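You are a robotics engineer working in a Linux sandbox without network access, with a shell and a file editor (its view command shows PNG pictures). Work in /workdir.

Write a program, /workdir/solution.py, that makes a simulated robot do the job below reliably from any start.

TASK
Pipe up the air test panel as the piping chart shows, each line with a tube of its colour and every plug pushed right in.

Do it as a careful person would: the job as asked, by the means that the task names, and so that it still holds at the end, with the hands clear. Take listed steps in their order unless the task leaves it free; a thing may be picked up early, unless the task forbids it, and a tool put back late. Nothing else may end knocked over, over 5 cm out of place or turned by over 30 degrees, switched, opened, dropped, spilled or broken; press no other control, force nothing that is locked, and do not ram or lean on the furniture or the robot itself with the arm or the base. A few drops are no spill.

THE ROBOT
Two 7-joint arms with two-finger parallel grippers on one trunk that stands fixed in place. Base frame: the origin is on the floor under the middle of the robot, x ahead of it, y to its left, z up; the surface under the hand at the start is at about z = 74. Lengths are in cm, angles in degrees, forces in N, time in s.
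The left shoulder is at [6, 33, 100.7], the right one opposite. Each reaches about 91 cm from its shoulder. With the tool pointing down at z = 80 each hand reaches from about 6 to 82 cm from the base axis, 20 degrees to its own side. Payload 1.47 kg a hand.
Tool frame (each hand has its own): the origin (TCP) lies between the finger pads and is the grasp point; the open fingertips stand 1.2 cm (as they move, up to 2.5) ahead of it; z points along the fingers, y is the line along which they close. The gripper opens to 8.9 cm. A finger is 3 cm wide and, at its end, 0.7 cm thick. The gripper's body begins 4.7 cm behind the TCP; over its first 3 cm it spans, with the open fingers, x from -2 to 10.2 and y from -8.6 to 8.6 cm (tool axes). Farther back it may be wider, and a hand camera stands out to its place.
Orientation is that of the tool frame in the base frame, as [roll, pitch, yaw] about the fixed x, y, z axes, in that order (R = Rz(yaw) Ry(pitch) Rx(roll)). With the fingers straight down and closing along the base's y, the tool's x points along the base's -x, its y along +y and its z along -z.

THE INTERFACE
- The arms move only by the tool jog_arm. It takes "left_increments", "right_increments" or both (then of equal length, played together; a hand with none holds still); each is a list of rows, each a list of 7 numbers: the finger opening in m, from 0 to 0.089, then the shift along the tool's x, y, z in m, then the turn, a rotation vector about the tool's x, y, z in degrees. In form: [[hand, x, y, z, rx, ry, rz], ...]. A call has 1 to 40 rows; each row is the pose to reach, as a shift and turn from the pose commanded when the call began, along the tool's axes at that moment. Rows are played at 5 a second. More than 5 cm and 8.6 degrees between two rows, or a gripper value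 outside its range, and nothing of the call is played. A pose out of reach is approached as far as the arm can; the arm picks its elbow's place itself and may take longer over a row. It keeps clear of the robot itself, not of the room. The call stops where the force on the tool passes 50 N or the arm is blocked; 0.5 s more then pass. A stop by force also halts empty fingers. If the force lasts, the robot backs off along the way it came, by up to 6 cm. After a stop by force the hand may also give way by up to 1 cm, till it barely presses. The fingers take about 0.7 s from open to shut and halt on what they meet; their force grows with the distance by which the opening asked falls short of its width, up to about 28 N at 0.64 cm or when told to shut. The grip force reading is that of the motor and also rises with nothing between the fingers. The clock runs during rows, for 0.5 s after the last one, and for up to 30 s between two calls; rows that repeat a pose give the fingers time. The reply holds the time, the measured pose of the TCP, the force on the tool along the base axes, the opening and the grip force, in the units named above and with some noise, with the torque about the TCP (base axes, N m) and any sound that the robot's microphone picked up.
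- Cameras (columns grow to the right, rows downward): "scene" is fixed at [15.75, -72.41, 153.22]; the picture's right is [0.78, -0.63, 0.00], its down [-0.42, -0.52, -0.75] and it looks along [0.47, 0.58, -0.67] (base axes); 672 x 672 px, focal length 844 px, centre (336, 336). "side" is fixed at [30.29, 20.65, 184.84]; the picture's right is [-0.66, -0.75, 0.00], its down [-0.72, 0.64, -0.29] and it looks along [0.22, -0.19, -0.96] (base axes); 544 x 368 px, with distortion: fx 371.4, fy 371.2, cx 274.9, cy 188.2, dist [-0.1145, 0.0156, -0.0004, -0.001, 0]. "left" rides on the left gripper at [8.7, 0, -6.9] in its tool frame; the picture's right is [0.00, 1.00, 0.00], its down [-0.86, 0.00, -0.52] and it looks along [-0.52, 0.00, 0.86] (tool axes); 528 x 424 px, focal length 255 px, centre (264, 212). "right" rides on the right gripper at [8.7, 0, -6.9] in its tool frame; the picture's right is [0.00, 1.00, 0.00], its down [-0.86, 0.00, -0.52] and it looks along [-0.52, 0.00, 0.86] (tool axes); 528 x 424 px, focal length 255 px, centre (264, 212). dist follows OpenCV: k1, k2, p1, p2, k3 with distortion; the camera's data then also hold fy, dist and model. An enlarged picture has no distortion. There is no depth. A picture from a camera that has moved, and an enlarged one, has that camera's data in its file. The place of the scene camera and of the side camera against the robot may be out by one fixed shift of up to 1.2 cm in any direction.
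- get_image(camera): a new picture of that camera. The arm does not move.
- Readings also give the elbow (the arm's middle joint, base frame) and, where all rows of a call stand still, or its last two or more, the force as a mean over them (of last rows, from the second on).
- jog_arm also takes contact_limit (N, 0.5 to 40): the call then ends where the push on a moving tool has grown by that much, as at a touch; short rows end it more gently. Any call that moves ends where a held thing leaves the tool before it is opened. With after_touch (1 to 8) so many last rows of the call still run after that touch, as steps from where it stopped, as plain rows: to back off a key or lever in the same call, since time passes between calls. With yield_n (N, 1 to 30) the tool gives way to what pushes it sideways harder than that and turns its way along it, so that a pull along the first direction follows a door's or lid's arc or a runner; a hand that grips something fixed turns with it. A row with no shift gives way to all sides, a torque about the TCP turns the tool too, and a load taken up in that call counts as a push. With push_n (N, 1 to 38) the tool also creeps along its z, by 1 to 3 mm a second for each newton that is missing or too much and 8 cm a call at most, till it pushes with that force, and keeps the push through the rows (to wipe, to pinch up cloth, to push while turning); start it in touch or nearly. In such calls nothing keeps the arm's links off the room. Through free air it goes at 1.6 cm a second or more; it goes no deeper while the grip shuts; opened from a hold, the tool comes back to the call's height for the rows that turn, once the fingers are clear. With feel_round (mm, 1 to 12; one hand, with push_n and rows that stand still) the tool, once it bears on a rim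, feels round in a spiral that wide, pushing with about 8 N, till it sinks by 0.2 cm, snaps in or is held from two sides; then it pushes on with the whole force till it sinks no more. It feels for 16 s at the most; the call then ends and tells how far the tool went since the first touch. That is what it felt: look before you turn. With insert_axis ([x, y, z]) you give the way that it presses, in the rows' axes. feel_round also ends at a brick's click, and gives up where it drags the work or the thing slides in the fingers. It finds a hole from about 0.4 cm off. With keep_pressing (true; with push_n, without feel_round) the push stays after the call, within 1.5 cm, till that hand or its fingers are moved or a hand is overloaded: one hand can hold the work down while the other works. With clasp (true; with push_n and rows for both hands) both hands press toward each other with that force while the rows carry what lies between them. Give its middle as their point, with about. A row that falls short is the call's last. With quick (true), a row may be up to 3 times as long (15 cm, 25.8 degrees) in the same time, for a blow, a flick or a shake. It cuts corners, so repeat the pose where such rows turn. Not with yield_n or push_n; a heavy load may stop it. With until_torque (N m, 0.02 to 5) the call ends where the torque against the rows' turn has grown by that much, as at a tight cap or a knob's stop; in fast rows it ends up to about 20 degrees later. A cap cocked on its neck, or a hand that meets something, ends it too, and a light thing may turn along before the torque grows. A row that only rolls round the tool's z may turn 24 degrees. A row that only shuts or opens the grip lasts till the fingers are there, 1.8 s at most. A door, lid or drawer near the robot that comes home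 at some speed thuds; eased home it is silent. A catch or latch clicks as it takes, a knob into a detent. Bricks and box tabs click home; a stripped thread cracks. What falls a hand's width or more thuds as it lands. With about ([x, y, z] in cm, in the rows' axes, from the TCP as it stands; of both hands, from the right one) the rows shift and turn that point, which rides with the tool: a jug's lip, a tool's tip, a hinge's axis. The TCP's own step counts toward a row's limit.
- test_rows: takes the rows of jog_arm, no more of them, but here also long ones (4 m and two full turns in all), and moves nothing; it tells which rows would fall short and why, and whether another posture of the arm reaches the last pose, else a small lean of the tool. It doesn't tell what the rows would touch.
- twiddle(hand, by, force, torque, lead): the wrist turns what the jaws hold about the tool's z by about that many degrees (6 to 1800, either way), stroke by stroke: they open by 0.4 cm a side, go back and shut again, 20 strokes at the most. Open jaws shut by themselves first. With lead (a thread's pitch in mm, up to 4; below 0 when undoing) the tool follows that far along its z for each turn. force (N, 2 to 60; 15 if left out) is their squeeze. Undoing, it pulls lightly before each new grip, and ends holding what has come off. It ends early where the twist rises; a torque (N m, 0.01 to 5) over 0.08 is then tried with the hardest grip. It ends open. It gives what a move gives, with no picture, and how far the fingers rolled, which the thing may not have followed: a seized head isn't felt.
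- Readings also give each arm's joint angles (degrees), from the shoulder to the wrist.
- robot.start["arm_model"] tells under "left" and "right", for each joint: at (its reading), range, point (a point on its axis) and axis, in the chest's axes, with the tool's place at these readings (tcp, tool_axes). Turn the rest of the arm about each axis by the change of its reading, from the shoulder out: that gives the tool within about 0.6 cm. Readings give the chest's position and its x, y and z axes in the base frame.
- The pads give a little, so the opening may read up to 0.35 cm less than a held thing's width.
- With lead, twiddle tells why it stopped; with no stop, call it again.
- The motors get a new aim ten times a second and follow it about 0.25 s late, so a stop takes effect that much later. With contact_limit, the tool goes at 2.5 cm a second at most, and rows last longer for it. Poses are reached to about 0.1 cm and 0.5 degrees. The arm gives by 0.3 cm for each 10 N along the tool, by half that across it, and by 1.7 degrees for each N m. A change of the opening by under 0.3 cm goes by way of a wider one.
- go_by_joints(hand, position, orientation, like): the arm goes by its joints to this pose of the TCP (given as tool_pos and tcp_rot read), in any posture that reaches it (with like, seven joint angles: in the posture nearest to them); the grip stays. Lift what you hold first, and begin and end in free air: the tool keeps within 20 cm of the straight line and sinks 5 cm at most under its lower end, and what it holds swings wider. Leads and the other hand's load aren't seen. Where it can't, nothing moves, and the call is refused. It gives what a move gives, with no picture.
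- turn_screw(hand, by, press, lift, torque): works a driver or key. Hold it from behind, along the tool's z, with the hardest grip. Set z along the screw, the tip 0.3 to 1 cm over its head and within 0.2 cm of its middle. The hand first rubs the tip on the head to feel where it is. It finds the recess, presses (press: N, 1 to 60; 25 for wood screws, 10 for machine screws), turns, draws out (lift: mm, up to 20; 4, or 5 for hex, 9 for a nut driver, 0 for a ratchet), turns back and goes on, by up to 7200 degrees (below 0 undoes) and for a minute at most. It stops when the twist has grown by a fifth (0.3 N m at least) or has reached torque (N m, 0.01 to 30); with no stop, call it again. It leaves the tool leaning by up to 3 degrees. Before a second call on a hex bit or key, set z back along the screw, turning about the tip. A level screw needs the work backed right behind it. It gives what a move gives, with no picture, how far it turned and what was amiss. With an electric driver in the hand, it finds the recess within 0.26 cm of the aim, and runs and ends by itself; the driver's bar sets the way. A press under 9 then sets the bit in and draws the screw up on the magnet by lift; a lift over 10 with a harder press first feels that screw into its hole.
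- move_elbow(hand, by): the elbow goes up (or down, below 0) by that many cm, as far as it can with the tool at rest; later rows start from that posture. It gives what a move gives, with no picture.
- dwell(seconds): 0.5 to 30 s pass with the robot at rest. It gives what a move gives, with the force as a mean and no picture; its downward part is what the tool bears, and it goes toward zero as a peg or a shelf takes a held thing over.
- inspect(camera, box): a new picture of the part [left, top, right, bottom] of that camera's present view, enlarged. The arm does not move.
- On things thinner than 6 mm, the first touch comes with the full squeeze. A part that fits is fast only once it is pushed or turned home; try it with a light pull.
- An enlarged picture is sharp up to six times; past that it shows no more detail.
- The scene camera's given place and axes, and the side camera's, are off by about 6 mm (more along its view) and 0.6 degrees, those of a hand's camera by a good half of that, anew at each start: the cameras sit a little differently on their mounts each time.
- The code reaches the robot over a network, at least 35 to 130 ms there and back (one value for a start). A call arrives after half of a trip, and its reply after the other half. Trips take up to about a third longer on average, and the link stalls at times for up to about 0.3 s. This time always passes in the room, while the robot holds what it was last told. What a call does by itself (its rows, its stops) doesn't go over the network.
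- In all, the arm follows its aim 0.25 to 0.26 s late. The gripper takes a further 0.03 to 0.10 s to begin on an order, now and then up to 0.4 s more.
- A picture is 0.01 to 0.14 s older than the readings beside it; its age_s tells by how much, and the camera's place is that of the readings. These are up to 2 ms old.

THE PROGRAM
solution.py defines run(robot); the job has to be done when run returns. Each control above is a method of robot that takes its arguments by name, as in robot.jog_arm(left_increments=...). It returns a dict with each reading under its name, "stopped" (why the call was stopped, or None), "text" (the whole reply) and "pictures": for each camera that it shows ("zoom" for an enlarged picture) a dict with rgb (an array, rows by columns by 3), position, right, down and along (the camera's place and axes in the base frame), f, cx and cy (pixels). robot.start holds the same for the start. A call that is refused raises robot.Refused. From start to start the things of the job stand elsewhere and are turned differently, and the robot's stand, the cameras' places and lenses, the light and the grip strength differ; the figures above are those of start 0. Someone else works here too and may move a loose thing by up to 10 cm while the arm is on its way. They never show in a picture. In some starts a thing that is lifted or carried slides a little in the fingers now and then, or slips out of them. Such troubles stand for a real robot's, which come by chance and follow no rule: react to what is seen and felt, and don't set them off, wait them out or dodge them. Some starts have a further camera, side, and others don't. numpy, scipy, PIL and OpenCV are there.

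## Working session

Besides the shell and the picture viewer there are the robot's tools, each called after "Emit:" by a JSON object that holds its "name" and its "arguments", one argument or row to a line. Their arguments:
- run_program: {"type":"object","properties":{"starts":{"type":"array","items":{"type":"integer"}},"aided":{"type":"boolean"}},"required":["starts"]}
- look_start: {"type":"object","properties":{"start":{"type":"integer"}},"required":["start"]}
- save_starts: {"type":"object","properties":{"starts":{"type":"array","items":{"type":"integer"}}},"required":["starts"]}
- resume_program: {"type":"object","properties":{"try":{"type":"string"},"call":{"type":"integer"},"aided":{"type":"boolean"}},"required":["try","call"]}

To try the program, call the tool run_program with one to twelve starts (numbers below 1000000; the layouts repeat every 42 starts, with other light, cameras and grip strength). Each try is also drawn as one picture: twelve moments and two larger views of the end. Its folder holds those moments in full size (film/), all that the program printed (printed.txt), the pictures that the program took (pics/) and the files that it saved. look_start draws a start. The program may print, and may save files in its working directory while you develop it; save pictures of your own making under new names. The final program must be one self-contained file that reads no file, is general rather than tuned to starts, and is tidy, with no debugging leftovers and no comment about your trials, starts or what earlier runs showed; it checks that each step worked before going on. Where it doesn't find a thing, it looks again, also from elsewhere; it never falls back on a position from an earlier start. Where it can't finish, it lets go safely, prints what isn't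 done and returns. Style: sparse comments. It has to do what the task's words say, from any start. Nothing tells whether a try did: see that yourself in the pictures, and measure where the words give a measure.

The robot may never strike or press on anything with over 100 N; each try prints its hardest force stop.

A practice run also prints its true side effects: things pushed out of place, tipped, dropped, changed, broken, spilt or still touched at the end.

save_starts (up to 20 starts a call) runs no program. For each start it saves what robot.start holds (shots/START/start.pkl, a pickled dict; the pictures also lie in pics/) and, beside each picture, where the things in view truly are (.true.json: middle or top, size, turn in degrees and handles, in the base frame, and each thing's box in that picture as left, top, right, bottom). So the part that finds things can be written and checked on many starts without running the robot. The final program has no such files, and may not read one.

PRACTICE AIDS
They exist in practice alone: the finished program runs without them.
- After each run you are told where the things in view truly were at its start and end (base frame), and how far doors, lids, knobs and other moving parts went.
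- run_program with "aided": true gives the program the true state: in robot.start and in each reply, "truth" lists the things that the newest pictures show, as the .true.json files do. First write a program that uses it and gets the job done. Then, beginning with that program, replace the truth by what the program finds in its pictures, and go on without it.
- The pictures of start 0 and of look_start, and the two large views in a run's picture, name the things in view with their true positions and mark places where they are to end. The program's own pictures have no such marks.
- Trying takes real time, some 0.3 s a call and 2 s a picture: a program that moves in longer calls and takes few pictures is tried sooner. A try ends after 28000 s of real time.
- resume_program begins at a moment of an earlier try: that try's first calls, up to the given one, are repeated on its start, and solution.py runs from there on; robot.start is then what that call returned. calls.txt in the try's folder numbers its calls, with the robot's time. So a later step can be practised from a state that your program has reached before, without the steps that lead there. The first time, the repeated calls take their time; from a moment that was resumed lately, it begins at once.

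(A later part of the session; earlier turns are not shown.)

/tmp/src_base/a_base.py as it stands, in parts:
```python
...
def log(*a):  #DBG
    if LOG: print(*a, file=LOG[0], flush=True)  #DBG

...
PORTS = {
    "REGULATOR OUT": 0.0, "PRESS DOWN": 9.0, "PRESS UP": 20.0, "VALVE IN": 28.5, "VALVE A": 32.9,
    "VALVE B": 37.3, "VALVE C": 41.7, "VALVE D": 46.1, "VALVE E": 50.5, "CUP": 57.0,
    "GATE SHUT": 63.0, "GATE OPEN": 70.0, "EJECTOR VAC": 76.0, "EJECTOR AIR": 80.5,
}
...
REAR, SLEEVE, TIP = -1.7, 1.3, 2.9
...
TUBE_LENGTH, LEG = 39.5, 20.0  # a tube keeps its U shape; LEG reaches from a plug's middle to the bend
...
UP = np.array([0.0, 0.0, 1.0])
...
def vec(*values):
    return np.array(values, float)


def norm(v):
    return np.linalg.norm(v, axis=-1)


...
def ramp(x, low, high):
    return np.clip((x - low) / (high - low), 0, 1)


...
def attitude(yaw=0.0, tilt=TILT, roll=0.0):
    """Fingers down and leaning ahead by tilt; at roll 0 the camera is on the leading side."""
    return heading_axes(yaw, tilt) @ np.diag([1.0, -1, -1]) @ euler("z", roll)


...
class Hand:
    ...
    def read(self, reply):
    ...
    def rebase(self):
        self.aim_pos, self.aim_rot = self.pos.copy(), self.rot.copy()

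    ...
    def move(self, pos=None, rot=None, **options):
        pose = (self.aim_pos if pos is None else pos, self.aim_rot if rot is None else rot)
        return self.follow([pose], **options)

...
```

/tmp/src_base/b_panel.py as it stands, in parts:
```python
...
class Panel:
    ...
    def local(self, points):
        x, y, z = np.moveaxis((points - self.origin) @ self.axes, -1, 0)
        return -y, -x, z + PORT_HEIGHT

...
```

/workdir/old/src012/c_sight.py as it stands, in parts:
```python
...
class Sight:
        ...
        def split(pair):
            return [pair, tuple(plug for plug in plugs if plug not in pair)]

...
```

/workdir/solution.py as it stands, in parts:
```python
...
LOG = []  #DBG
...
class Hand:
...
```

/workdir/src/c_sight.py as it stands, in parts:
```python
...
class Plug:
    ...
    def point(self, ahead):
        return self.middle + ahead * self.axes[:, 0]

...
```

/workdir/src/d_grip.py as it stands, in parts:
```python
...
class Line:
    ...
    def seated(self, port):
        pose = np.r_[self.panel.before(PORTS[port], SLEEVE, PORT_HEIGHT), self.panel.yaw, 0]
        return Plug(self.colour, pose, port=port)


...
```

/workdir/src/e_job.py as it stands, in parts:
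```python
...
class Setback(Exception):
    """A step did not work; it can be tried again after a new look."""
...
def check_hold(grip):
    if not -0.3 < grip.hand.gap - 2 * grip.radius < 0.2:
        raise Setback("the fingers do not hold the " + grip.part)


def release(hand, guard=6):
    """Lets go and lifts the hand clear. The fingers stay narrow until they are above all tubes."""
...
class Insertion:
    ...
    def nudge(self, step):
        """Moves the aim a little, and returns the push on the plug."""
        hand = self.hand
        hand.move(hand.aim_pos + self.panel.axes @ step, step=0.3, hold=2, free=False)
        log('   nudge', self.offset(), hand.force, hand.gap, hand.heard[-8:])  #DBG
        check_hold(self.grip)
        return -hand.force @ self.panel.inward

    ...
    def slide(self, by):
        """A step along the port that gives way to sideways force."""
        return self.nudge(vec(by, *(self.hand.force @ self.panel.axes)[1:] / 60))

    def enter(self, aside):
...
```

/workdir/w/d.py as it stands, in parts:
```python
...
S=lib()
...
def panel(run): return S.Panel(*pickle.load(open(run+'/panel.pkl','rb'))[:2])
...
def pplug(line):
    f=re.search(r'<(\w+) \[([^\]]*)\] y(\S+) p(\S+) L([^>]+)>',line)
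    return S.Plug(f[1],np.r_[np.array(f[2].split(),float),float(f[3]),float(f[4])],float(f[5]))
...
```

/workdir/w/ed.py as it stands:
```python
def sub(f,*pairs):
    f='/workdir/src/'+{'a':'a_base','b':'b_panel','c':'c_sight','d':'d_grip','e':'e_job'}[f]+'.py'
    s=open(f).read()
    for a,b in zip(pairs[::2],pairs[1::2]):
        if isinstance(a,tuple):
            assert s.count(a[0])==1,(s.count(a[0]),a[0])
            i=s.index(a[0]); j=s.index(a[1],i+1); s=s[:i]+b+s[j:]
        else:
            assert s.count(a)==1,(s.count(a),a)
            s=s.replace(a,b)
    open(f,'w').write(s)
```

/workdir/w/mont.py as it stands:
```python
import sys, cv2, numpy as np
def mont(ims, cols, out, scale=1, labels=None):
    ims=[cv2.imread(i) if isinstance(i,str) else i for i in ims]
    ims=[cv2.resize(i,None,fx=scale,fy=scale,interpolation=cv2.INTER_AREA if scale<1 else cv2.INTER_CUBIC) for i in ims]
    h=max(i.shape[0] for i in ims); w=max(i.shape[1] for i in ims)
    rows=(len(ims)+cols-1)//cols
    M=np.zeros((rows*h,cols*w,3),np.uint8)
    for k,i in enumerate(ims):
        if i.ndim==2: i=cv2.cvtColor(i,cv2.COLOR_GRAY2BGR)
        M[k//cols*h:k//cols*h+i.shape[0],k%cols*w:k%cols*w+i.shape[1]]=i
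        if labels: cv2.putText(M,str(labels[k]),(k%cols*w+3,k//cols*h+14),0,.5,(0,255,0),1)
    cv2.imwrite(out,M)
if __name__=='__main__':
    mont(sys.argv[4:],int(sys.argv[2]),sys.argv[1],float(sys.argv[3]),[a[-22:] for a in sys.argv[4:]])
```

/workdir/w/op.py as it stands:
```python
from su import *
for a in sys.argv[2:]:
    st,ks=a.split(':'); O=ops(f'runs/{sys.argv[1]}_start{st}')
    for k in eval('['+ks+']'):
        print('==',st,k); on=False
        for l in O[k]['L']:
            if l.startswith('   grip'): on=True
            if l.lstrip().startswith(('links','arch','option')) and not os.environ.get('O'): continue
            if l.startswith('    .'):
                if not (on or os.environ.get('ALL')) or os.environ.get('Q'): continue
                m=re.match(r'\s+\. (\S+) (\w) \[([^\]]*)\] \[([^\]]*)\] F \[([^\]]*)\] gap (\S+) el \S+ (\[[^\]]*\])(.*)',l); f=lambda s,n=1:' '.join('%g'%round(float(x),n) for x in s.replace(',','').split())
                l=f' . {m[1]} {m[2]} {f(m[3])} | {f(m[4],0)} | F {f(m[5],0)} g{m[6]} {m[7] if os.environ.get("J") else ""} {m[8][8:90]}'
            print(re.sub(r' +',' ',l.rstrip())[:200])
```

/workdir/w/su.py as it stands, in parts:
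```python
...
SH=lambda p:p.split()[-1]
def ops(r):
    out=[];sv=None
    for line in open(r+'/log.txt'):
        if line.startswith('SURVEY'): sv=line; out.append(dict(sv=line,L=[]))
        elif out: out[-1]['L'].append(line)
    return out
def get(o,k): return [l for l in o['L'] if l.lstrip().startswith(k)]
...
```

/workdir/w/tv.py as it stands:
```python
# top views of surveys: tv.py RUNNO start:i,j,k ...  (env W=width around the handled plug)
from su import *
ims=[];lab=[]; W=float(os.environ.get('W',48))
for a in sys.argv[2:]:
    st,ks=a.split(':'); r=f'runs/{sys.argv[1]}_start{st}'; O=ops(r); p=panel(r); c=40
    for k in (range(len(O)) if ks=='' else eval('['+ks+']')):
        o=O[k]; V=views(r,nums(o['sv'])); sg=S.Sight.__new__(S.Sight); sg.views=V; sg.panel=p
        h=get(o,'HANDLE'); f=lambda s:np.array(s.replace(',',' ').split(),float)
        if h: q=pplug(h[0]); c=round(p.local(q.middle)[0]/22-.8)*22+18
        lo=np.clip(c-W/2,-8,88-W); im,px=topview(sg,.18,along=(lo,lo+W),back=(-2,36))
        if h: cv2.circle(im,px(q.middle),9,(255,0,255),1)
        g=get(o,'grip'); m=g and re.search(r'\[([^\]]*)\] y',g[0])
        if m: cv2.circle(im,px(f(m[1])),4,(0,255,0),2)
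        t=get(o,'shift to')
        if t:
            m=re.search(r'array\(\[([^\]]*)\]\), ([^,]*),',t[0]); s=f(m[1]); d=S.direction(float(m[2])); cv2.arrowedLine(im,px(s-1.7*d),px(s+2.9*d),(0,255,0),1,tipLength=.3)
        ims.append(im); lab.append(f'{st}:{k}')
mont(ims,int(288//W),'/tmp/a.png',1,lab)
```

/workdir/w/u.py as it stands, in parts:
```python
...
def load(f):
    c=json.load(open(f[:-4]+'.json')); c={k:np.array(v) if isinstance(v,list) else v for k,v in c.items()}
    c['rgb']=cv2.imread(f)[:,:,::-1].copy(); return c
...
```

View /tmp/a.png

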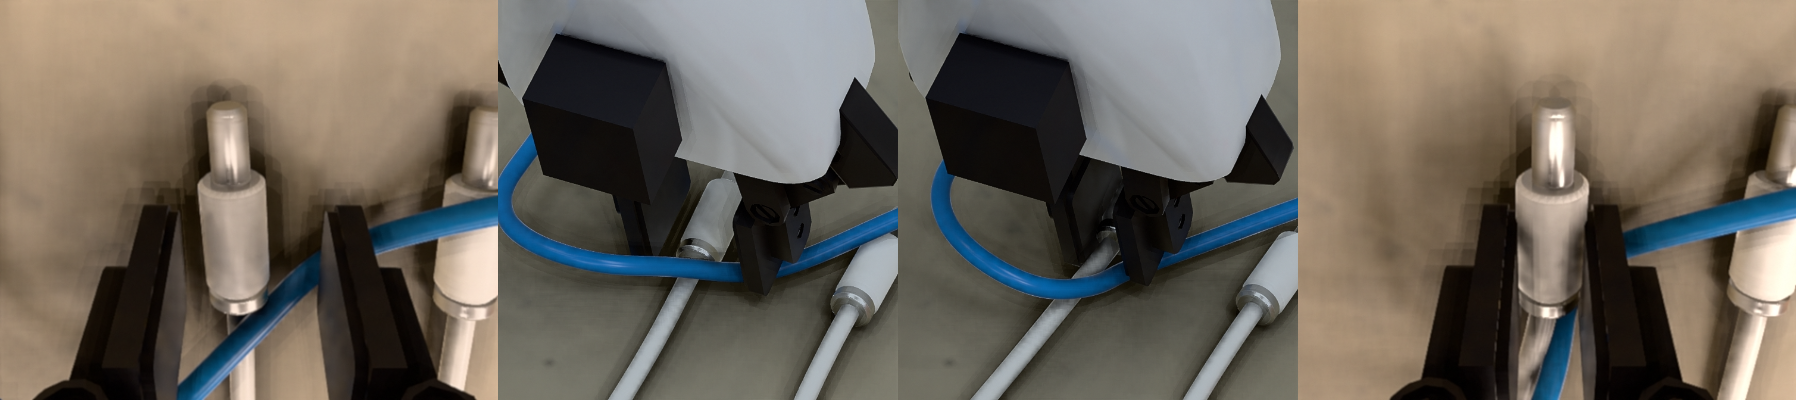

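```bash
cd /workdir && ./mk; ./py - <<'EOF'
from su import *
import collections
rows=collections.defaultdict(list)
for r in sorted(glob.glob('runs/020_*')):
    O=ops(r); p=panel(r)
    for k,o in enumerate(O):
        if not (get(o,'LAY') and get(o,'PLUGGED')): continue
        lay=int(get(o,'LAY')[0].split()[1]); port=get(o,'PLUGGED')[0].strip()[8:]
        c=float(re.search(r'array\(\[([^\]]*)\]',get(o,'option')[0])[1].split(',')[lay])
        other=[[q for q in e[1:] if q!=port][0] for e in S.CHART if port in e][0]
        nx=[i for i in range(k+1,len(O)) if get(O[i],'HANDLE') and other+' ' in get(O[i],'HANDLE')[0]]
        q=pplug(get(O[nx[0]],'fitted')[0]); a,b,h=p.local(q.middle); s=np.sign(S.PORTS[other]-S.PORTS[port])
        rows[lay].append((round(c,1),'%s:%d %s c%.0f (%.0f,%.0f,%.0f,h%.0f)%s'%(r.split('start')[1],k,SH(port),c,(a-S.PORTS[port])*s,b,-s*q.yaw,h-.7,'*'*(len(nx)-1))))
for l in sorted(rows): print(l,'; '.join(x[1].replace(',h0','').replace(',h-0','') for x in sorted(rows[l])))
EOF
./py w/tv.py 020 222:5,6 265:18,19 309:9,10 352:11,12,13 396:3,4,5,15,16 482:6,7,8,9 136:11 222:8 396:13 526:5,11,12
```

```text
0 136:0 B c0 (14,19,87); 136:1 C c0 (10,20,94); 179:4 OUT c0 (15,18,83); 222:2 E c0 (15,19,85); 222:9 B c0 (15,18,82); 265:2 SHUT c0 (15,19,85); 352:0 E c0 (15,13,64); 46:2 UP c0 (14,20,89); 482:17 UP c0 (15,12,62); 526:0 C c0 (15,13,67); 526:8 UP c0 (15,19,83); 93:0 SHUT c0 (14,6,45); 352:2 DOWN c0 (15,11,58); 46:10 SHUT c0 (15,12,63); 396:0 D c1 (15,15,69); 482:3 CUP c1 (12,22,88); 179:2 SHUT c1 (15,18,79); 352:14 UP c1 (15,12,63); 136:12 SHUT c1 (15,12,64); 265:20 IN c2 (15,14,64); 136:6 IN c2 (15,12,59); 309:16 SHUT c2 (15,12,65); 396:10 E c2 (15,14,61); 439:6 DOWN c2 (15,18,80); 526:2 E c2 (15,11,58); 309:13 UP c2 (15,11,59); 439:11 OPEN c2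 (15,12,62); 439:8 UP c2 (15,10,54); 526:14 SHUT c3 (15,12,61); 179:13 CUP c3 (9,2,35)*; 179:6 DOWN c3 (15,12,61); 396:12 CUP c3 (15,10,58); 526:4 CUP c3 (15,12,63); 439:13 SHUT c3 (15,10,57); 222:11 IN c3 (15,13,64); 179:16 UP c4 (16,14,70); 439:2 CUP c4 (14,26,100); 309:8 CUP c4 (15,12,64)*; 93:7 CUP c4 (11,2,41)******; 136:8 E c4 (15,18,84); 309:6 C c4 (14,24,98); 222:13 UP c4 (16,15,71); 309:11 B c4 (15,13,66); 482:12 IN c5 (15,12,62); 482:14 SHUT c5 (15,13,68); 222:7 CUP c5 (15,11,59); 93:17 IN c5 (15,12,60); 93:5 AIR c6 (15,13,64); 352:4 IN c6 (14,18,83); 352:10 OPEN c7 (14,20,82)**; 136:10 CUP c7 (15,13,64); 46:4 OUT c8 (15,12,62); 526:10 OUT c8 (15,12,64)*; 222:4 OPEN c10 (14,20,87)*; 179:8 OPEN c13 (14,20,82)**; 46:13 OPEN c13 (15,22,94); 265:8 AIR c13 (15,17,76)****
1 482:0 OPEN c0 (17,11,54); 482:10 B c0 (18,12,60); 439:0 E c0 (17,11,54); 222:0 D c1 (16,10,54); 265:6 CUP c1 (17,11,58); 352:8 SHUT c3 (17,11,54); 265:17 DOWN c4 (20,13,64)*; 439:4 OUT c4 (15,11,48); 396:14 DOWN c11 (21,14,66)*
2 136:4 A c0 (13,7,35); 179:0 AIR c0 (13,6,37); 309:3 IN c0 (15,9,45); 93:13 DOWN c0 (12,9,40); 93:15 A c0 (14,8,38); 46:6 AIR c0 (13,6,38); 46:0 DOWN c1 (14,7,38); 265:0 UP c1 (13,6,37); 265:4 OPEN c1 (18,11,55); 309:0 AIR c1 (13,6,38); 352:6 VAC c1 (15,7,40); 526:6 DOWN c1 (13,6,38); 93:3 C c1 (14,7,36); 396:2 OUT c1 (13,7,38)**; 396:6 UP c2 (13,7,40); 46:8 CUP c3 (13,6,35); 396:8 C c3 (16,9,47); 482:5 E c6 (14,8,42,h1)***
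```

View /tmp/a.png

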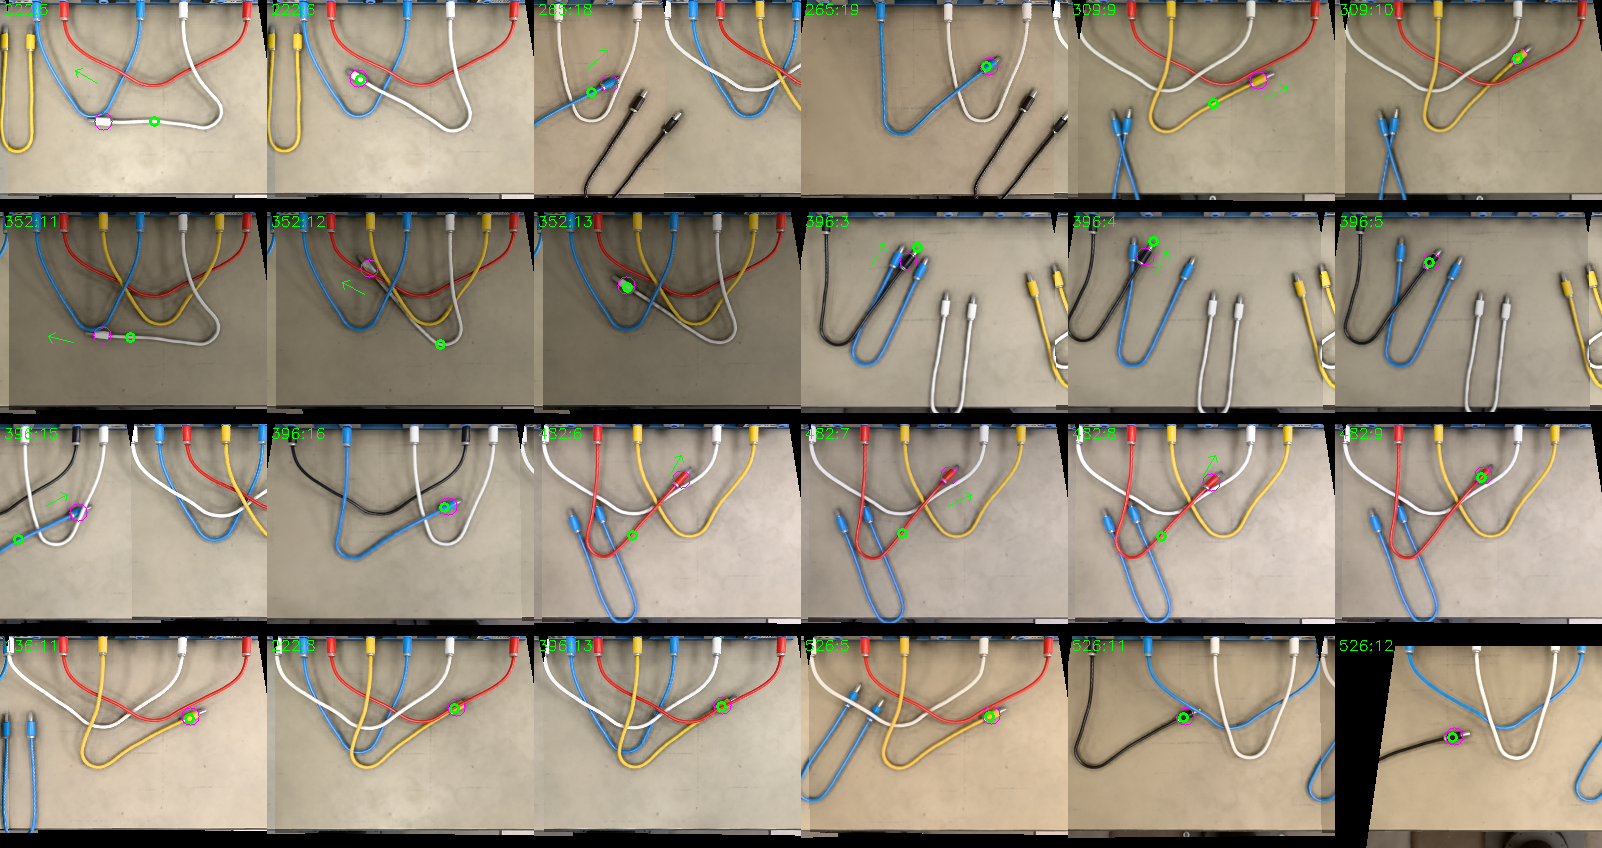

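```bash
cd /workdir && ./py - <<'EOF'
from ed import sub
sub('a','    def wrist(self, pos, rot):','''    def pinch(self, opening):
        """Closes in small steps, so that nothing is wedged under a finger with a jerk."""
        gaps = np.linspace(self.opening, opening, int((self.opening - opening) / 0.35) + 1)[1:]
        rows = [[float(gap) / 100, 0, 0, 0, 0, 0, 0] for gap in (*gaps, opening)]
        self.opening = opening
        self.read(self.robot.jog_arm(**{self.side + "_increments": rows}))
        if self.stopped:
            self.rebase()

    def wrist(self, pos, rot):''')
sub('d','around[around[:, 2] > 2]','around[around[:, 2] > 2.5]','(around[:, 2] <= 2) &','(around[:, 2] <= 2.5) &',
 '''            seated = move.line.seated(move.line.filled[0])
            self.costs += 8 * ramp(norm((bends - seated.point''','''            self.costs += 8 * ramp(norm((bends - self.seated.point''',
 '''        if not move.first:
            # With one end''','''        self.seated = None if move.first else move.line.seated(move.line.filled[0])
        if self.seated:
            # With one end''',
 "if not mate or mate.port:", "if self.seated or not mate:",
 '''        for k in np.argsort(totals)[:150]:''','''        if self.seated:
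            slack = TUBE_LENGTH - REAR + grip.ahead - norm(goals - self.seated.point(REAR))
            totals += 12 * ramp(slack, 4, 0)
        for k in np.argsort(totals)[:150]:''')
sub('e',
 ("    hand.move(grip.pos + miss / 2", "\n\ndef check_hold"), '''    hand.move(grip.pos + miss / 2, grip.rot, step=0.3, contact_limit=7, hold=2)
    log('   down', hand.pos - grip.pos, hand.force)  #DBG
    if hand.stopped:
        hand.move(hand.pos + 0.05 * UP)
    high = hand.pos[2] - grip.pos[2]
    if high > (0.22 if grip.part == "tube" or hand.force[2] > 2 else 0.45):
        raise Setback("a finger landed on something")
    hand.pinch(2 * grip.radius - 0.35)
    log('   pinched', hand.gap)  #DBG
    check_hold(grip)
    if grip.part != "tube":
        hand.move(opening=0.0, hold=1, free=False)
    log('   gap', hand.gap)  #DBG
    check_hold(grip)
    if high > 0.25 and hand.gap < 2 * grip.radius - 0.1:
        raise Setback("the grip is too shallow")
''',
 ('    def slide(self, by):','    def enter('),'''    def slide(self, by):
        """A step along the port that gives way to sideways force, and makes up for the arm's sag under load."""
        push, aside, up = self.hand.force @ self.panel.axes * vec(-1, 1, 1)
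        return self.nudge(vec(by, aside / 50, up / 45 + 0.25 * by * ramp(abs(push), 2, 8)))

''',
 "        snaps = self.hand.heard.count(\"snap\")\n","",
 '''(12 if self.hand.heard.count("snap") > snaps else 24)''','''(14 if self.snapped() else 24)''',
 '''        snapped = self.hand.heard.count("snap") > snaps\n''','',
 "'   PUSHED snap', snapped,","'   PUSHED snap', self.snapped(),",
 "not (snapped or push <= -3.5)","not (self.snapped() or push <= -3.5)",
 "        self.rot = attitude(panel.yaw, grip.tilt)\n","        self.rot = attitude(panel.yaw, grip.tilt)\n        self.snaps = self.hand.heard.count(\"snap\")\n",
 "    def push_home(self):",'''    def snapped(self):
        return self.hand.heard.count("snap") > self.snaps

    def push_home(self):''',
 "self.failed, self.ghosts = [], []","self.failed, self.ghosts, self.silent = [], [], set()",
 "elif out > (0.22 if self.pushes[port] else 0.14):","elif out > min(0.1 + 0.08 * self.pushes[port], 0.22) or port in self.silent:",
 '''        self.doubtful = False
        release(hand, guard=None)''','''        self.doubtful = not insertion.snapped()
        if self.doubtful:
            self.silent.add(move.port)
        release(hand, guard=None)''',
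 "        self.pushes[port] += 1\n","        self.silent.discard(port)\n        self.pushes[port] += 1\n",
)
EOF
./mk; grep -n "mean force\|mean" runs/020_start46/log.txt | head -2; ./py w/off.py 020 93:8,9,11 179:14 482:6 352:11,12 222:5 | tr '\n' ';'; ./py w/op.py 020 93:10,12 265:10,15 | grep -v "nudge\|CLOSE\|^ direct" | awk 'NR<22 || NR>60' | cut -c1-130
```

```text
93 8 None ('tube', -16, 16.2);93 9 None ('tube', -15, 15.7);93 11 7.0 ('tube', -12, 11.2);179 14 None ('tube', -16, 17.8);482 6 9.7 ('tube', -13, 6.6);352 11 9.7 ('tube', -5, 11.4);352 12 6.4 ('tube', -19, 11.1);222 5 9.2 ('tube', -9, 8.9);== 93 10
HANDLE 591.3 <yellow [ 54.95 -30.8 74.65] y-8.8 p0.0 L0.83> EJECTOR VAC right tries 2
 fitted <yellow [ 54.94 -30.8 74.65] y-5.4 p0.0 L0.72> []
 grip <sleeve DIRECT right [ 54.78 -30.79 74.65] y-5 t22.0 open2.9 a-0.2 rooms[1.95 1.95] entry[ 0.57 -4.57] c6.8>
 . 601.5 r 54.3 -35.3 85 | 180 -22 -5 | F -0 1 0 g0.19
 . 606.4 r 53.6 -31 78.4 | 180 -22 -6 | F -1 -4 -0 g0.14
 . 608.3 r 53.4 -31.4 78.3 | 180 -21 -6 | F -1 -4 0 g2.91
SETBACK <run_path>.Setback: the hand did not reach the plug
 . 609.4 r 53.4 -31.4 78.3 | 180 -21 -6 | F -1 -5 0 g2.91
 . 611.7 r 53.2 -31.2 81.1 | 179 -20 -6 | F -2 -2 -2 g2.91 'stopped': "stopped in row 4 (right hand): the force on the tool change
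 HOOKED [-2.3 -2.1 -2. ]
 . 613.5 r 51.5 -32.8 79.8 | 180 -21 -6 | F 1 -1 0 g2.92
 . 616.2 r 51.7 -32.6 85.3 | 180 -21 -6 | F 1 0 0 g2.96
 . 620.0 r 51.8 -32.5 93.2 | 180 -21 -6 | F 0 -1 -1 g8.86
 . 621.1 l 34.1 2.6 111.9 | -180 -17 0 | F -0 -0 0 g8.91
 . 622.9 r 34.1 -42.5 111.9 | -180 -17 -0 | F 0 -1 0 g8.86
== 93 12
HANDLE 659.9 <yellow [ 54.76 -33.71 74.65] y-26.4 p0.0 L1.00> EJECTOR VAC right tries 4
 fitted <yellow [ 54.79 -33.65 74.65] y-25.5 p-0.0 L0.98> []
 grip <sleeve DIRECT right [ 54.19 -33.37 74.65] y-25 t22.0 open2.9 a-0.7 rooms[1.95 1.95] entry[ 0.47 -1.33] c2.6>
 . 671.6 r 53.9 -34.3 85 | -180 -22 -26 | F -0 1 -1 g0.27
 . 733.8 r 57.9 -46.2 81.7 | -180 -22 -0 | F 0 1 0 g1.35
 PUSHED snap False depth 1.84 pull -0.4 [1.37 0.36 0.58]
SETBACK <run_path>.Setback: the plug did not go in
 . 744.7 r 42.3 -42.5 77.3 | -180 -22 -61 | F 5 1 2 g1.35
 . 746.3 r 42.4 -42.6 77.3 | -180 -22 -61 | F 1 0 1 g2.67
 . 749.9 r 42.2 -42.5 84.7 | -180 -22 -60 | F -1 0 1 g2.66
 . 753.7 r 42.1 -42.5 92.5 | -180 -22 -60 | F 0 0 0 g8.83
 . 756.0 r 32 -36 108 | 180 -15 -0 | F -0 0 1 g8.83
 . 758.3 l 52.4 -1 92.1 | 180 -15 0 | F -0 0 -0 g8.91
 . 759.8 l 52.5 -10.2 92 | -180 -15 -0 | F -1 0 0 g8.91
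 SEAT VALVE C white -0.04 0.67 0.29 [101, 102]
 . 763.1 l 32 36 108 | -180 -15 -0 | F -1 -0 -1 g8.91
 . 765.7 r 52.4 -20.6 92 | 180 -15 -0 | F 0 -0 0 g8.83
 . 767.7 r 52.5 -29.4 91.9 | -180 -15 0 | F -0 -1 0 g8.83
 SEAT GATE SHUT blue 0.16 1.0 0.58 [103, 104]
RESEAT GATE SHUT 0.1600000000000001
 . 769.5 r 58.6 -33.5 83 | 180 -15 0 | F -0 0 1 g2.94
 . 771.6 r 58.7 -33.4 80.9 | 180 -15 0 | F 1 0 -2 g2.94
 down [0.14 0.19 0.02] [ 1.1 0.5 -1.6]
 . 772.8 r 58.6 -33.5 80.9 | 180 -15 0 | F -0 -1 0 g1.39
 gap 1.39
 . 774.2 r 58.7 -33.5 80.8 | -180 -15 -0 | F -9 -2 3 g1.39
 . 775.5 r 58.8 -33.5 80.8 | -180 -14 -0 | F -16 -1 5 g1.39
 . 776.9 r 59 -33.5 80.7 | -180 -14 -0 | F -18 -1 3 g1.39
 . 778.3 r 59.1 -33.5 80.7 | 180 -13 -0 | F -26 -1 5 g1.39
 . 780.2 r 59 -33.5 80.6 | -180 -14 -0 | F 1 1 -14 g1.39
 . 781.4 r 59 -33.5 80.6 | -180 -15 -0 | F 2 2 -13 g1.39
 . 782.6 r 59 -33.5 80.6 | -180 -15 -0 | F 4 1 -5 g1.39
 PUSHED snap False depth 1.81 pull -3.6 [ 1.8 0.05 -0.3 ]
 . 783.9 r 59 -33.5 80.6 | -180 -15 -0 | F 1 -0 -0 g1.39
 . 785.1 r 58.9 -33.4 80.7 | -180 -15 -0 | F 0 0 -1 g2.6
 . 787.4 r 58.9 -33.4 85 | -180 -15 -0 | F -0 -0 -0 g2.6
 . 791.1 r 58.9 -33.3 93 | -180 -15 -0 | F -0 0 1 g8.87
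 . 793.2 r 32 -36 108 | -180 -15 0 | F -1 1 -0 g8.87
 . 795.5 l 52.4 -1.1 92.1 | -180 -15 0 | F -0 0 -0 g8.91
 . 796.8 l 52.4 -10 92.1 | 180 -15 -0 | F 0 -1 1 g8.91
 SEAT VALVE C white 0.04 0.67 0.3 [105, 106]
 . 799.3 l 32 36 108 | 180 -15 -0 | F -0 -0 -0 g8.91
 . 801.1 r 52.4 -20.5 92 | 180 -15 -0 | F -0 -0 0 g8.87
 . 802.6 r 52.1 -29.6 92 | -180 -15 -0 | F 0 0 -0 g8.87
 SEAT GATE SHUT blue -0.04 1.0 0.6 [107, 108]
 SEAT VALVE D blue -0.08 1.0 0.57 [107, 108]
 SEAT VALVE E red -0.04 1.0 0.5 [107, 108]
 SEAT CUP yellow 0.12 1.0 0.57 [107, 108]
 . 804.0 r 52.3 -41.6 92 | -180 -15 -0 | F -0 -0 -0 g8.87
 . 805.2 r 52.4 -50.5 92 | 180 -15 0 | F -1 0 0 g8.87
 SEAT GATE OPEN white 0.0 1.0 0.54 [109, 110]
 SEAT EJECTOR AIR red -0.04 0.99 0.64 [109, 110]
 SEAT EJECTOR VAC yellow 0.0 0.0 0.24 [109, 110]
EMPTY EJECTOR VAC
 . 808.0 l 34.2 2.5 111.9 | 180 -16 -0 | F 1 0 0 g8.91
 . 809.6 r 34.1 -42.5 111.8 | 180 -17 -0 | F -1 1 -0 g8.87
== 265 10
HANDLE 631.0 <red [ 48.92 -33.67 74.68] y38.4 p0.0 L0.82> VALVE E right tries 1
 fitted <red [ 48.9 -33.61 74.68] y38.0 p0.0 L0.74> []
 grip <sleeve DIRECT right [ 48.77 -33.71 74.68] y38 t22.0 open2.9 a-0.2 rooms[1.95 1.95] entry[1.66 1.93] c4.8>
 . 641.7 l 31.9 36 108 | 180 -15 0 | F -1 1 0 g8.85
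 . 643.5 r 49.7 -32.2 84.9 | -180 -22 38 | F 1 -0 0 g0.39
 . 647.7 r 48.4 -33.9 78.8 | -180 -22 38 | F 7 2 1 g0.44
 . 650.1 r 48.4 -33.6 78.8 | -180 -23 39 | F -1 2 -0 g2.74
SETBACK <run_path>.Setback: the hand did not reach the plug
 . 651.7 r 48.5 -33.6 78.8 | -180 -23 39 | F -1 3 0 g2.6
 . 653.1 r 48.2 -33.8 79.9 | -180 -22 38 | F 3 4 -2 g2.6 'stopped': "stopped in row 2 (right hand): the force on the tool changed 
 HOOKED [ 3.2 3.6 -2. ]
 . 654.9 r 50 -32.1 78.7 | -180 -22 38 | F 0 -1 1 g2.64
 . 658.1 r 49.7 -32.5 84.9 | -180 -22 38 | F -0 -0 -0 g2.64
 . 661.8 r 49.6 -32.8 93 | -180 -22 38 | F 1 -1 0 g8.9
 . 663.6 r 29 -37.5 111.9 | 180 -17 -0 | F -1 0 0 g8.9
 . 665.7 l 29.2 7.5 111.9 | 180 -16 0 | F 0 -1 -0 g8.85
== 265 15
 lower end VALVE IN [<black [48.31 9.72 74.86] y10.0 p7.7 L0.95>, <black [48. 6.32 74.68] y-21.8 p0.0 L0.91>]
HANDLE 835.6 <black [47.84 6.29 74.68] y-23.0 p0.0 L0.86> REGULATOR OUT left tries 1
 fitted <black [48.02 6.38 74.68] y-22.5 p-0.0 L0.92> [('black plug', [48.6, 6.1, 74.7], 68.0, 90)]
 grip <sleeve DIRECT left [47.74 6.49 74.68] y-22 t15.0 open2.8 a-0.3 rooms[1.49 1.95] entry[0. 0.] c1.1>
 . 845.4 l 47.1 6.7 79.1 | 180 -15 -22 | F -0 0 -0 g2.84
 . 847.6 l 47 6.7 76.8 | 180 -15 -22 | F 0 1 -0 g2.84
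 down [-0.1 0.02 -0.05] [ 0.5 0.8 -0.1]
 . 848.8 l 47 6.7 76.8 | 180 -15 -22 | F 0 -0 0 g1.42
 gap 1.42
 . 864.8 l 48.7 7.9 111.1 | -180 -18 -0 | F -0 0 -0 g1.42
 . 866.6 l 48.1 7.9 114 | 180 -15 -0 | F 1 -0 -1 g1.42
 LAY 0 (15.000000000000005, 14.500000000000005) -3.1
 . 869.4 l 45.1 25.5 114.1 | -180 -15 -10 | F 0 0 -0 g1.42
 . 873.5 l 41.6 26.4 90.6 | 180 -15 -55 | F 0 -0 -0 g1.42 'stopped': 'stopped in row 18 (left hand): the arm was blocked; the comm
SETBACK <run_path>.Setback: the hand was stopped on the way
 . 889.4 l 38.7 0.5 80 | 180 -15 -30 | F 0 -0 -0 g1.42 'the left forearm leant on something, up to 12 N': ''}
 . 891.1 l 38.7 0.5 77.1 | 180 -15 -30 | F -0 -1 -0 g1.42
 . 892.3 l 38.7 0.5 77.1 | 180 -15 -30 | F 0 -0 -0 g2.61
 . 896.1 l 38.8 0.4 85 | 180 -15 -30 | F 0 -0 -1 g2.61
 . 899.9 l 38.9 0.4 93 | 180 -15 -30 | F -0 1 0 g8.87
 . 901.5 l 29.2 7.5 111.9 | 180 -16 -0 | F -0 -0 0 g8.87
 . 902.4 r 29.1 -37.4 111.9 | -180 -16 -0 | F 0 0 0 g8.89
```

```bash
cd /workdir && grep -c "leant\|blocked" runs/020_*/log.txt runs/019_*/log.txt | grep -v ":0"; cat runs/020_*/log.txt | grep -o "EXTRA.*" | sed 's/[0-9]\+/N/g' | cut -c1-110 | sort | uniq -c | sort -rn | head -12; grep -B3 -A2 "leant" runs/020_start265/log.txt | grep "^    \." | sed 's/  */ /g' | cut -c1-140; cat > w/el.py <<'EOF'
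from su import *
for r in sorted(sum((glob.glob(g) for g in sys.argv[1:]),[])):
    p=panel(r); E=[]; J=[]
    for k,o in enumerate(ops(r)):
        for l in o['L']:
            m=re.match(r'\s+\. (\S+) (\w) \[([^\]]*)\] \[([^\]]*)\] F \[([^\]]*)\] gap (\S+) el (\S+) \[([^\]]*)\]',l)
            if m:
                j=np.array(m[8].split(),int); J.append((j[3],k,m[2]))
                if m[2]=='l': E.append((round(p.origin[1]+20-float(m[7]),1),k,' '.join(m[3].split()),m[4].split()[-1]))
    print(r[5:],p.origin[:2].round(),'wall-elbow',*min(E),'| j4',*max(J))
EOF
./py w/el.py 'runs/020_*'; python3 -c "
import pickle;s=pickle.load(open('shots/0/start.pkl','rb'));print(s['arm_model']['left'])" | cut -c1-1200
```

```text
runs/020_start265/log.txt:2
    166 EXTRA {'heard': 'snap'}
     28 EXTRA {'stopped': "stopped in row N (right hand): the force on the tool changed by as much as was asked; the c
      8 EXTRA {'stopped': "stopped in row N (left hand): the force on the tool changed by as much as was asked; the co
      1 EXTRA {'the left forearm leant on something, up to N N': ''}
      1 EXTRA {'stopped': 'stopped in row N (right hand): the force on the tool passed its limit at N N (the readings 
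      1 EXTRA {'stopped': 'stopped in row N (left hand): the arm was blocked; the commanded pose is now the measured o
      1 EXTRA {'heard': 'thud'}
 . 866.6 l [ 48.06 7.94 114.05] [179.9, -15.0, -0.3] F [ 0.6 -0.2 -0.6] gap 1.42 el 32.66 [ 50 -8 -14 100 -11 75 37] 
 . 869.4 l [ 45.13 25.48 114.06] [-179.9, -15.0, -10.1] F [ 0.11 0.44 -0.22] gap 1.42 el 43.23 [ 50 -31 -28 118 -18 76 16] 
 . 873.5 l [41.57 26.36 90.63] [179.9, -14.7, -55.1] F [ 0.5 -0.2 -0.3] gap 1.42 el 48.76 [ 59 -38 -54 152 -28 44 -28] EXTRA {'stopped': 'st
 . 889.4 l [38.7 0.53 79.96] [180.0, -14.9, -30.2] F [ 0. -0.2 -0.4] gap 1.42 el 24.45 [ 70 10 -24 143 -1 13 18] EXTRA {'the left forearm le
 . 891.1 l [38.68 0.46 77.06] [180.0, -14.9, -30.2] F [-0.5 -0.8 -0.1] gap 1.42 el 21.97 [ 69 16 -22 143 7 8 12] 
 . 892.3 l [38.68 0.46 77.06] [180.0, -15.0, -30.2] F [ 0.01 -0.13 -0.12] gap 2.61 el 21.97 [ 69 16 -22 143 7 8 12] 
020_start136 [61. 39.] wall-elbow 18.9 4 44.24 28.16 114.02 -30.5 | j4 176 3 r
020_start179 [66. 39.] wall-elbow 17.1 16 51.17 11.41 88.18 -60.1 | j4 174 9 r
020_start222 [56. 39.] wall-elbow 18.0 13 49.8 29.39 107.49 -0.1 | j4 175 6 r
020_start265 [56. 34.] wall-elbow 5.7 15 41.57 26.36 90.63 -55.1 | j4 176 5 r
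020_start309 [61. 44.] wall-elbow 25.8 13 46.59 35.9 114.06 -31.3 | j4 174 12 l
020_start352 [71. 34.] wall-elbow 17.7 16 36.09 27.95 108.07 0.0 | j4 172 12 r
020_start396 [56. 39.] wall-elbow 17.4 4 51.9 30.76 77.09 -31.5 | j4 172 9 r
020_start439 [66. 40.] wall-elbow 22.3 15 35.99 28.02 107.98 0.1 | j4 174 3 r
020_start46 [61. 44.] wall-elbow 23.4 4 45.96 36.66 88.06 -59.6 | j4 177 14 r
020_start482 [66. 39.] wall-elbow 21.3 17 43.96 45.31 87. -0.3 | j4 177 5 r
020_start526 [61. 34.] wall-elbow 9.3 10 45.66 26.46 88.16 -59.8 | j4 176 14 r
020_start93 [61. 29.] wall-elbow 12.4 21 36. 27.99 107.98 0.0 | j4 175 2 r
{'at': [61.18, -24.57, -22.55, 118.08, -9.21, 84.87, -138.68], 'range': [[-175.0, 175.0], [-116.0, 118.0], [-175.0, 175.0], [-3.0, 181.0], [-175.0, 175.0], [-95.0, 178.0], [-175.0, 175.0]], 'point': [[6.0, 33.0, 0.0], [6.0, 33.0, 0.0], [0.13, 43.67, 26.65], [4.02, 40.78, 28.66], [30.97, 18.74, 33.22], [30.97, 18.74, 33.22], [36.68, 13.72, 23.52]], 'axis': [[0.0, 0.0, -1.0], [0.8761, 0.4821, 0.0], [0.2004, -0.3643, -0.9095], [0.641, 0.7508, -0.1595], [-0.748, 0.6576, 0.0894], [0.6603, 0.751, 0.0], [0.0, 0.0, 1.0]], 'slides': [False, False, False, False, False, False, False], 'tcp': [36.68, 13.72, 8.54], 'tool_axes': [[-1.0, 0.0, 0.0], [0.0, 1.0, 0.0], [0.0, 0.0, -1.0]]}
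```

```bash
cd /workdir && ls runs/020_start265/film | tr '\n' ' '; ./py - <<'EOF'
from d import *
fs=sorted(glob.glob('runs/020_start265/film/*.png'))
ims=[cv2.imread(f) for f in fs[7:9]+fs[-2:]]; ims=[cv2.resize(i,(int(380*i.shape[1]/i.shape[0]),380)) for i in ims]
cv2.imwrite('/tmp/a.png',np.hstack(ims))
EOF
```

```text
00_0s.png 01_43s.png 02_92s.png 03_133s.png 04_201s.png 05_284s.png 06_402s.png 07_581s.png 08_798s.png 09_936s.png 10_1095s.png 11_1226s.png 
```

View /tmp/a.png

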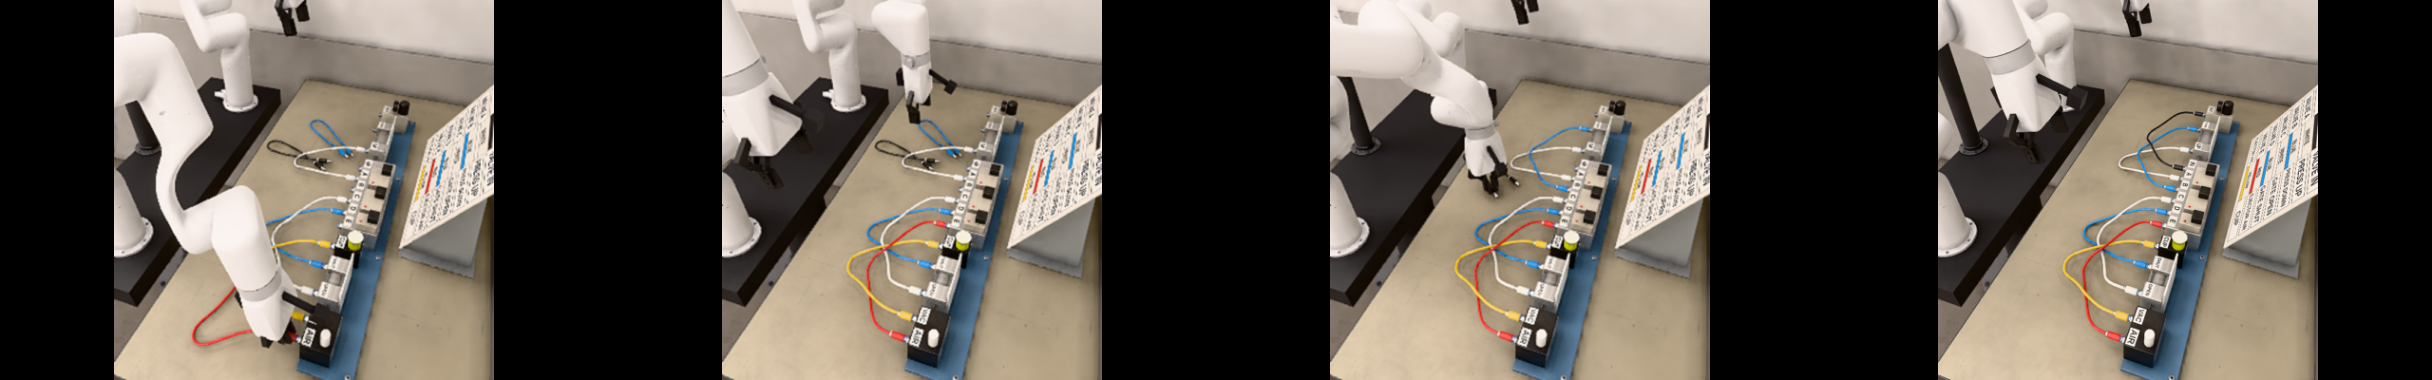

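```bash
cd /workdir && grep -n " 86[4-9]\.[0-9] s" runs/020_start265/calls.txt; cat > exp/e4.py <<'EOF'

def run(robot):
    LOG.extend([open('log.txt', 'w'), open('views.pkl', 'wb')])
    h = Hand(robot, 'left'); h.opening = 0.0
    for by in (5, 5):
        r = robot.move_elbow(hand='left', by=by); h.read(r); log(r['text'][:200])
    h.move(vec(41, 26.4, 88), attitude(-60), step=1.5)
    r = robot.move_elbow(hand='left', by=5); h.read(r)
    h.move(vec(41, 26.4, 110), attitude(0))
    h.move(vec(44, 0, 110), attitude(0))
    for y in (6, 12, 18, 24):
        h.move(vec(44, y, 110), attitude(0))
        try:
            r = robot.move_elbow(hand='left', by=5); h.read(r)
        except robot.Refused as e:
            log('refused', e)
EOF
cat src/*.py exp/e4.py > solution.py
```

```text
490:490 864.8 s jog_arm
491:491 866.6 s jog_arm
492:492 869.4 s jog_arm
```

Emit:
{"name": "resume_program", "arguments": {
  "try": "020_start265",
  "call": 492
}}

```text
start 265: the program ran to its end; ended at 892 s after 14 calls; force stops 0; side effects: ap black tube0 b is still touched; picture: runs/022_start265/film.png
truly, at the start (base frame, cm): black air tube middle [33.3, 11.9, 74.6]; black plug middle [44.8, 10.5, 74.9], turned 90.0 degrees; black plug middle [44.1, 8.0, 74.7], turned 63.0 degrees; white air tube middle [32.9, 25.1, 74.4]; white plug middle [44.8, 27.1, 74.7], turned -92.0 degrees; white plug middle [44.5, 22.7, 75.4], turned -89.0 degrees; blue air tube middle [40.1, -13.7, 74.4]; blue plug middle [51.7, -10.5, 74.7], turned -86.0 degrees; blue plug middle [52.0, -15.3, 74.7], turned -86.0 degrees; white air tube middle [32.5, -21.3, 74.4]; white plug middle [44.0, -24.8, 74.7], turned -118.0 degrees; white plug middle [41.7, -29.0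, 74.7], turned -118.0 degrees; blue air tube middle [40.9, 22.3, 74.7]; blue plug middle [52.5, 20.7, 74.7], turned 88.0 degrees; blue plug middle [51.4, 17.8, 74.9], turned 59.0 degrees; red air tube middle [37.6, -33.7, 74.4]
truly, at the end (base frame, cm): black air tube middle [34.2, 25.4, 96.1]; black plug middle [36.4, 22.8, 77.8], turned -22.0 degrees; black plug middle [45.7, 24.1, 107.9], turned 90.0 degrees; white air tube middle [44.1, 8.0, 76.7]; white plug middle [55.3, 14.5, 78.8], turned -90.0 degrees; white plug middle [55.4, 1.6, 78.8], turned -90.0 degrees; blue air tube middle [44.4, -20.1, 76.6]; blue plug middle [55.4, -11.6, 78.8], turned -89.0 degrees; blue plug middle [55.2, -28.5, 78.8], turned -91.0 degrees; white air tube middle [46.4, -21.5, 77.6]; white plug middle [55.4, -7.3, 78.8], turned -88.0 degrees; white plug middle [55.3, -35.5, 78.8], turned -92.0 degrees; blue air tube middle [41.4, 24.6, 74.4]; blue plug middle [50.8, 17.5, 74.7], turned -137.0 degrees; blue plug middle [49.3, 16.0, 74.7], turned -126.0 degrees; red air tube middle [46.8, -31.3, 78.0]
```

```bash
cd /workdir && sed 's/  */ /g' runs/022_start265/log.txt | cut -c1-230
```

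```text
 . 869.4 l [ 45.16 25.46 114.04] [-179.9, -15.0, -10.1] F [ 0. 0.25 -0.33] gap 1.41 el 42.96 [ 50 -31 -28 118 -18 76 16] 
 . 870.4 l [ 45.16 25.43 114. ] [-179.9, -14.9, -10.1] F [ 0.9 -0.1 -0.6] gap 1.41 el 40.63 [ 39 -29 -20 118 -13 75 12] EXTRA {'left hand out of reach, approached as far as the arm can': 'row 1'}
clock: 870.4
left_tool_pos: [45.16, 25.43, 114.0]
left_tcp_rot: [-179.9, -14.9, -10.1]
left_contact_force: [0.9, -0.1, -0.6]
left_torque: [0.01, -0.03, -0.02]
left_finger_gap: 1.41
left_finger_force: 
 . 871.7 l [ 45.17 25.43 114.01] [-179.9, -14.9, -10.2] F [ 1.1 -0.7 -1.1] gap 1.41 el 34.79 [ 13 -26 -1 118 -1 73 2] EXTRA {'left hand out of reach, approached as far as the arm can': 'row 1'}
clock: 871.7
left_tool_pos: [45.17, 25.43, 114.01]
left_tcp_rot: [-179.9, -14.9, -10.2]
left_contact_force: [1.1, -0.7, -1.1]
left_torque: [0.02, 0.01, 0.02]
left_finger_gap: 1.41
left_finger_force: 2
 . 876.0 l [40.9 26.27 87.97] [179.9, -15.1, -60.3] F [-0.5 -0.2 -0.3] gap 1.41 el 37.56 [ 27 -22 -22 156 7 36 -60] 
 . 876.9 l [40.93 26.27 88.07] [-180.0, -15.1, -60.2] F [ 0.7 0.3 -1.8] gap 1.41 el 37.62 [ 27 -22 -22 156 7 36 -60] EXTRA {'left hand out of reach, approached as far as the arm can': 'row 1'}
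 . 879.3 l [ 40.97 26.4 110.17] [179.9, -15.2, 0.0] F [ 0.1 0.9 -0.1] gap 1.41 el 34.19 [ 6 -36 5 131 0 70 10] 
 . 882.4 l [ 43.96 0.14 110.05] [179.9, -15.2, 0.0] F [ 0.8 0.2 -0.2] gap 1.41 el 29.87 [ 11 -5 33 104 -8 70 46] 
 . 883.6 l [ 44.05 6.05 109.93] [179.8, -14.8, -0.1] F [-0.4 0.2 -0.9] gap 1.41 el 31.01 [ 9 -14 27 112 -2 68 36] 
 . 884.5 l [ 44.07 6.03 109.93] [179.8, -14.8, -0.1] F [-0.4 0.1 0.2] gap 1.41 el 31.01 [ 9 -14 27 112 -2 68 36] EXTRA {'left hand out of reach, approached as far as the arm can': 'row 1'}
 . 886.4 l [ 44.06 11.95 110.06] [179.9, -14.7, -0.1] F [ 0.4 -0.3 -0.4] gap 1.41 el 31.96 [ 8 -20 21 118 0 68 28] 
 . 887.3 l [ 44.06 11.95 110.06] [179.8, -14.8, -0.1] F [0.2 0.4 0.5] gap 1.41 el 31.96 [ 8 -20 21 118 0 68 28] EXTRA {'left hand out of reach, approached as far as the arm can': 'row 1'}
 . 888.5 l [ 44.09 17.9 110.08] [179.8, -14.8, -0.1] F [ 0.2 -0.2 -0.4] gap 1.41 el 32.66 [ 6 -25 14 123 1 68 20] 
 . 889.4 l [ 44.11 17.89 110.07] [179.8, -14.8, -0.1] F [ 0.2 -0.6 0.6] gap 1.41 el 32.66 [ 6 -25 14 123 1 68 20] EXTRA {'left hand out of reach, approached as far as the arm can': 'row 1'}
 . 890.6 l [ 44.08 24.14 110. ] [179.8, -14.8, -0.1] F [ 1. 0.3 -1. ] gap 1.41 el 33.33 [ 5 -29 8 126 1 68 12] 
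 . 891.5 l [ 44.11 24.07 110.02] [179.8, -14.8, -0.1] F [-0.4 0.2 -0.4] gap 1.41 el 33.33 [ 5 -29 8 126 1 68 12] EXTRA {'left hand out of reach, approached as far as the arm can': 'row 1'}
```

```bash
cd /workdir && grep -B2 -A1 -m1 " 17[3-9] .* .* .*\] $" runs/020_start482/log.txt | sed 's/  */ /g' | cut -c1-150; ./py - <<'EOF'
from su import *
import collections
C=collections.Counter()
for r in sorted(glob.glob('runs/020_*')):
    for k,o in enumerate(ops(r)):
        for i,l in enumerate(o['L']):
            m=re.match(r'\s+\. (\S+) (\w) \[([^\]]*)\] \[([^\]]*)\] F \[([^\]]*)\] gap (\S+) el (\S+) \[([^\]]*)\]',l)
            if m:
                j=np.array(m[8].split(),int)
                if j[3]>168 and not C[r,k]:
                    C[r,k]=1
                    if len(C)<7: print(r[5:],k,re.sub(' +',' ',l)[:130].strip())
print(len(C))
EOF
```

```text
 option 5.5 <blue [ 51.86 -10.33 74.66] y21.0 p0.0 L1.00> GATE SHUT (25.2, array([4.51, 9.18, 5.02])) <sleeve DIRECT right [ 51.58 -10.43 74.66] y21 t
HANDLE 305.1 <red [ 45.19 -18.75 74.66] y5.6 p0.0 L1.00> VALVE E right tries 1
 . 310.0 r [ 36.16 -24.81 86.83] [179.9, -25.2, -0.3] F [-0.2 0.8 -0.4] gap 8.89 el -35.7 [ 12 -38 6 177 -13 18 30] 
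 . 311.7 r [ 36.18 -12.65 86.95] [179.9, -25.2, -0.2] F [ 0.4 -0.3 0.4] gap 8.89 el -31.67 [ 11 -25 30 164 -13 19 53] 
020_start136 3 . 237.4 r [ 31.85 -17.77 87.06] [-179.8, -24.7, -0.5] F [ 0.4 -0.4 1. ] gap 8.85 el -37.5 [ 22 -42 20 176 -5 25 44]
020_start136 7 . 475.1 l [39.75 31.78 87.08] [179.8, -24.8, 0.0] F [ 0.1 0.7 -0.6] gap 8.84 el 35.61 [ 8 -31 -11 173 -18 14 15]
020_start136 11 . 743.6 r [ 39.62 -38.77 87.04] [179.9, -24.9, 0.2] F [ 0.1 -0.2 -0.2] gap 8.83 el -36.37 [ 6 -32 -25 172 -21 14 1]
020_start179 9 . 623.8 r [ 36.92 -22.84 87.23] [179.9, -24.9, -0.1] F [ 0.1 -1.4 0.3] gap 8.89 el -35.1 [ 13 -35 9 174 -14 18 34]
020_start179 14 . 888.8 r [ 40.2 -34.33 87.17] [179.9, -25.2, 0.0] F [0.2 0.3 0.2] gap 8.88 el -35.52 [ 6 -30 -14 172 -18 13 9]
020_start222 2 . 150.9 r [ 39.21 -35.7 87.18] [-179.8, -24.7, -0.2] F [ 0.1 0.4 -0.5] gap 8.84 el -36.97 [ 9 -34 -23 173 -27 16 11]
51
```

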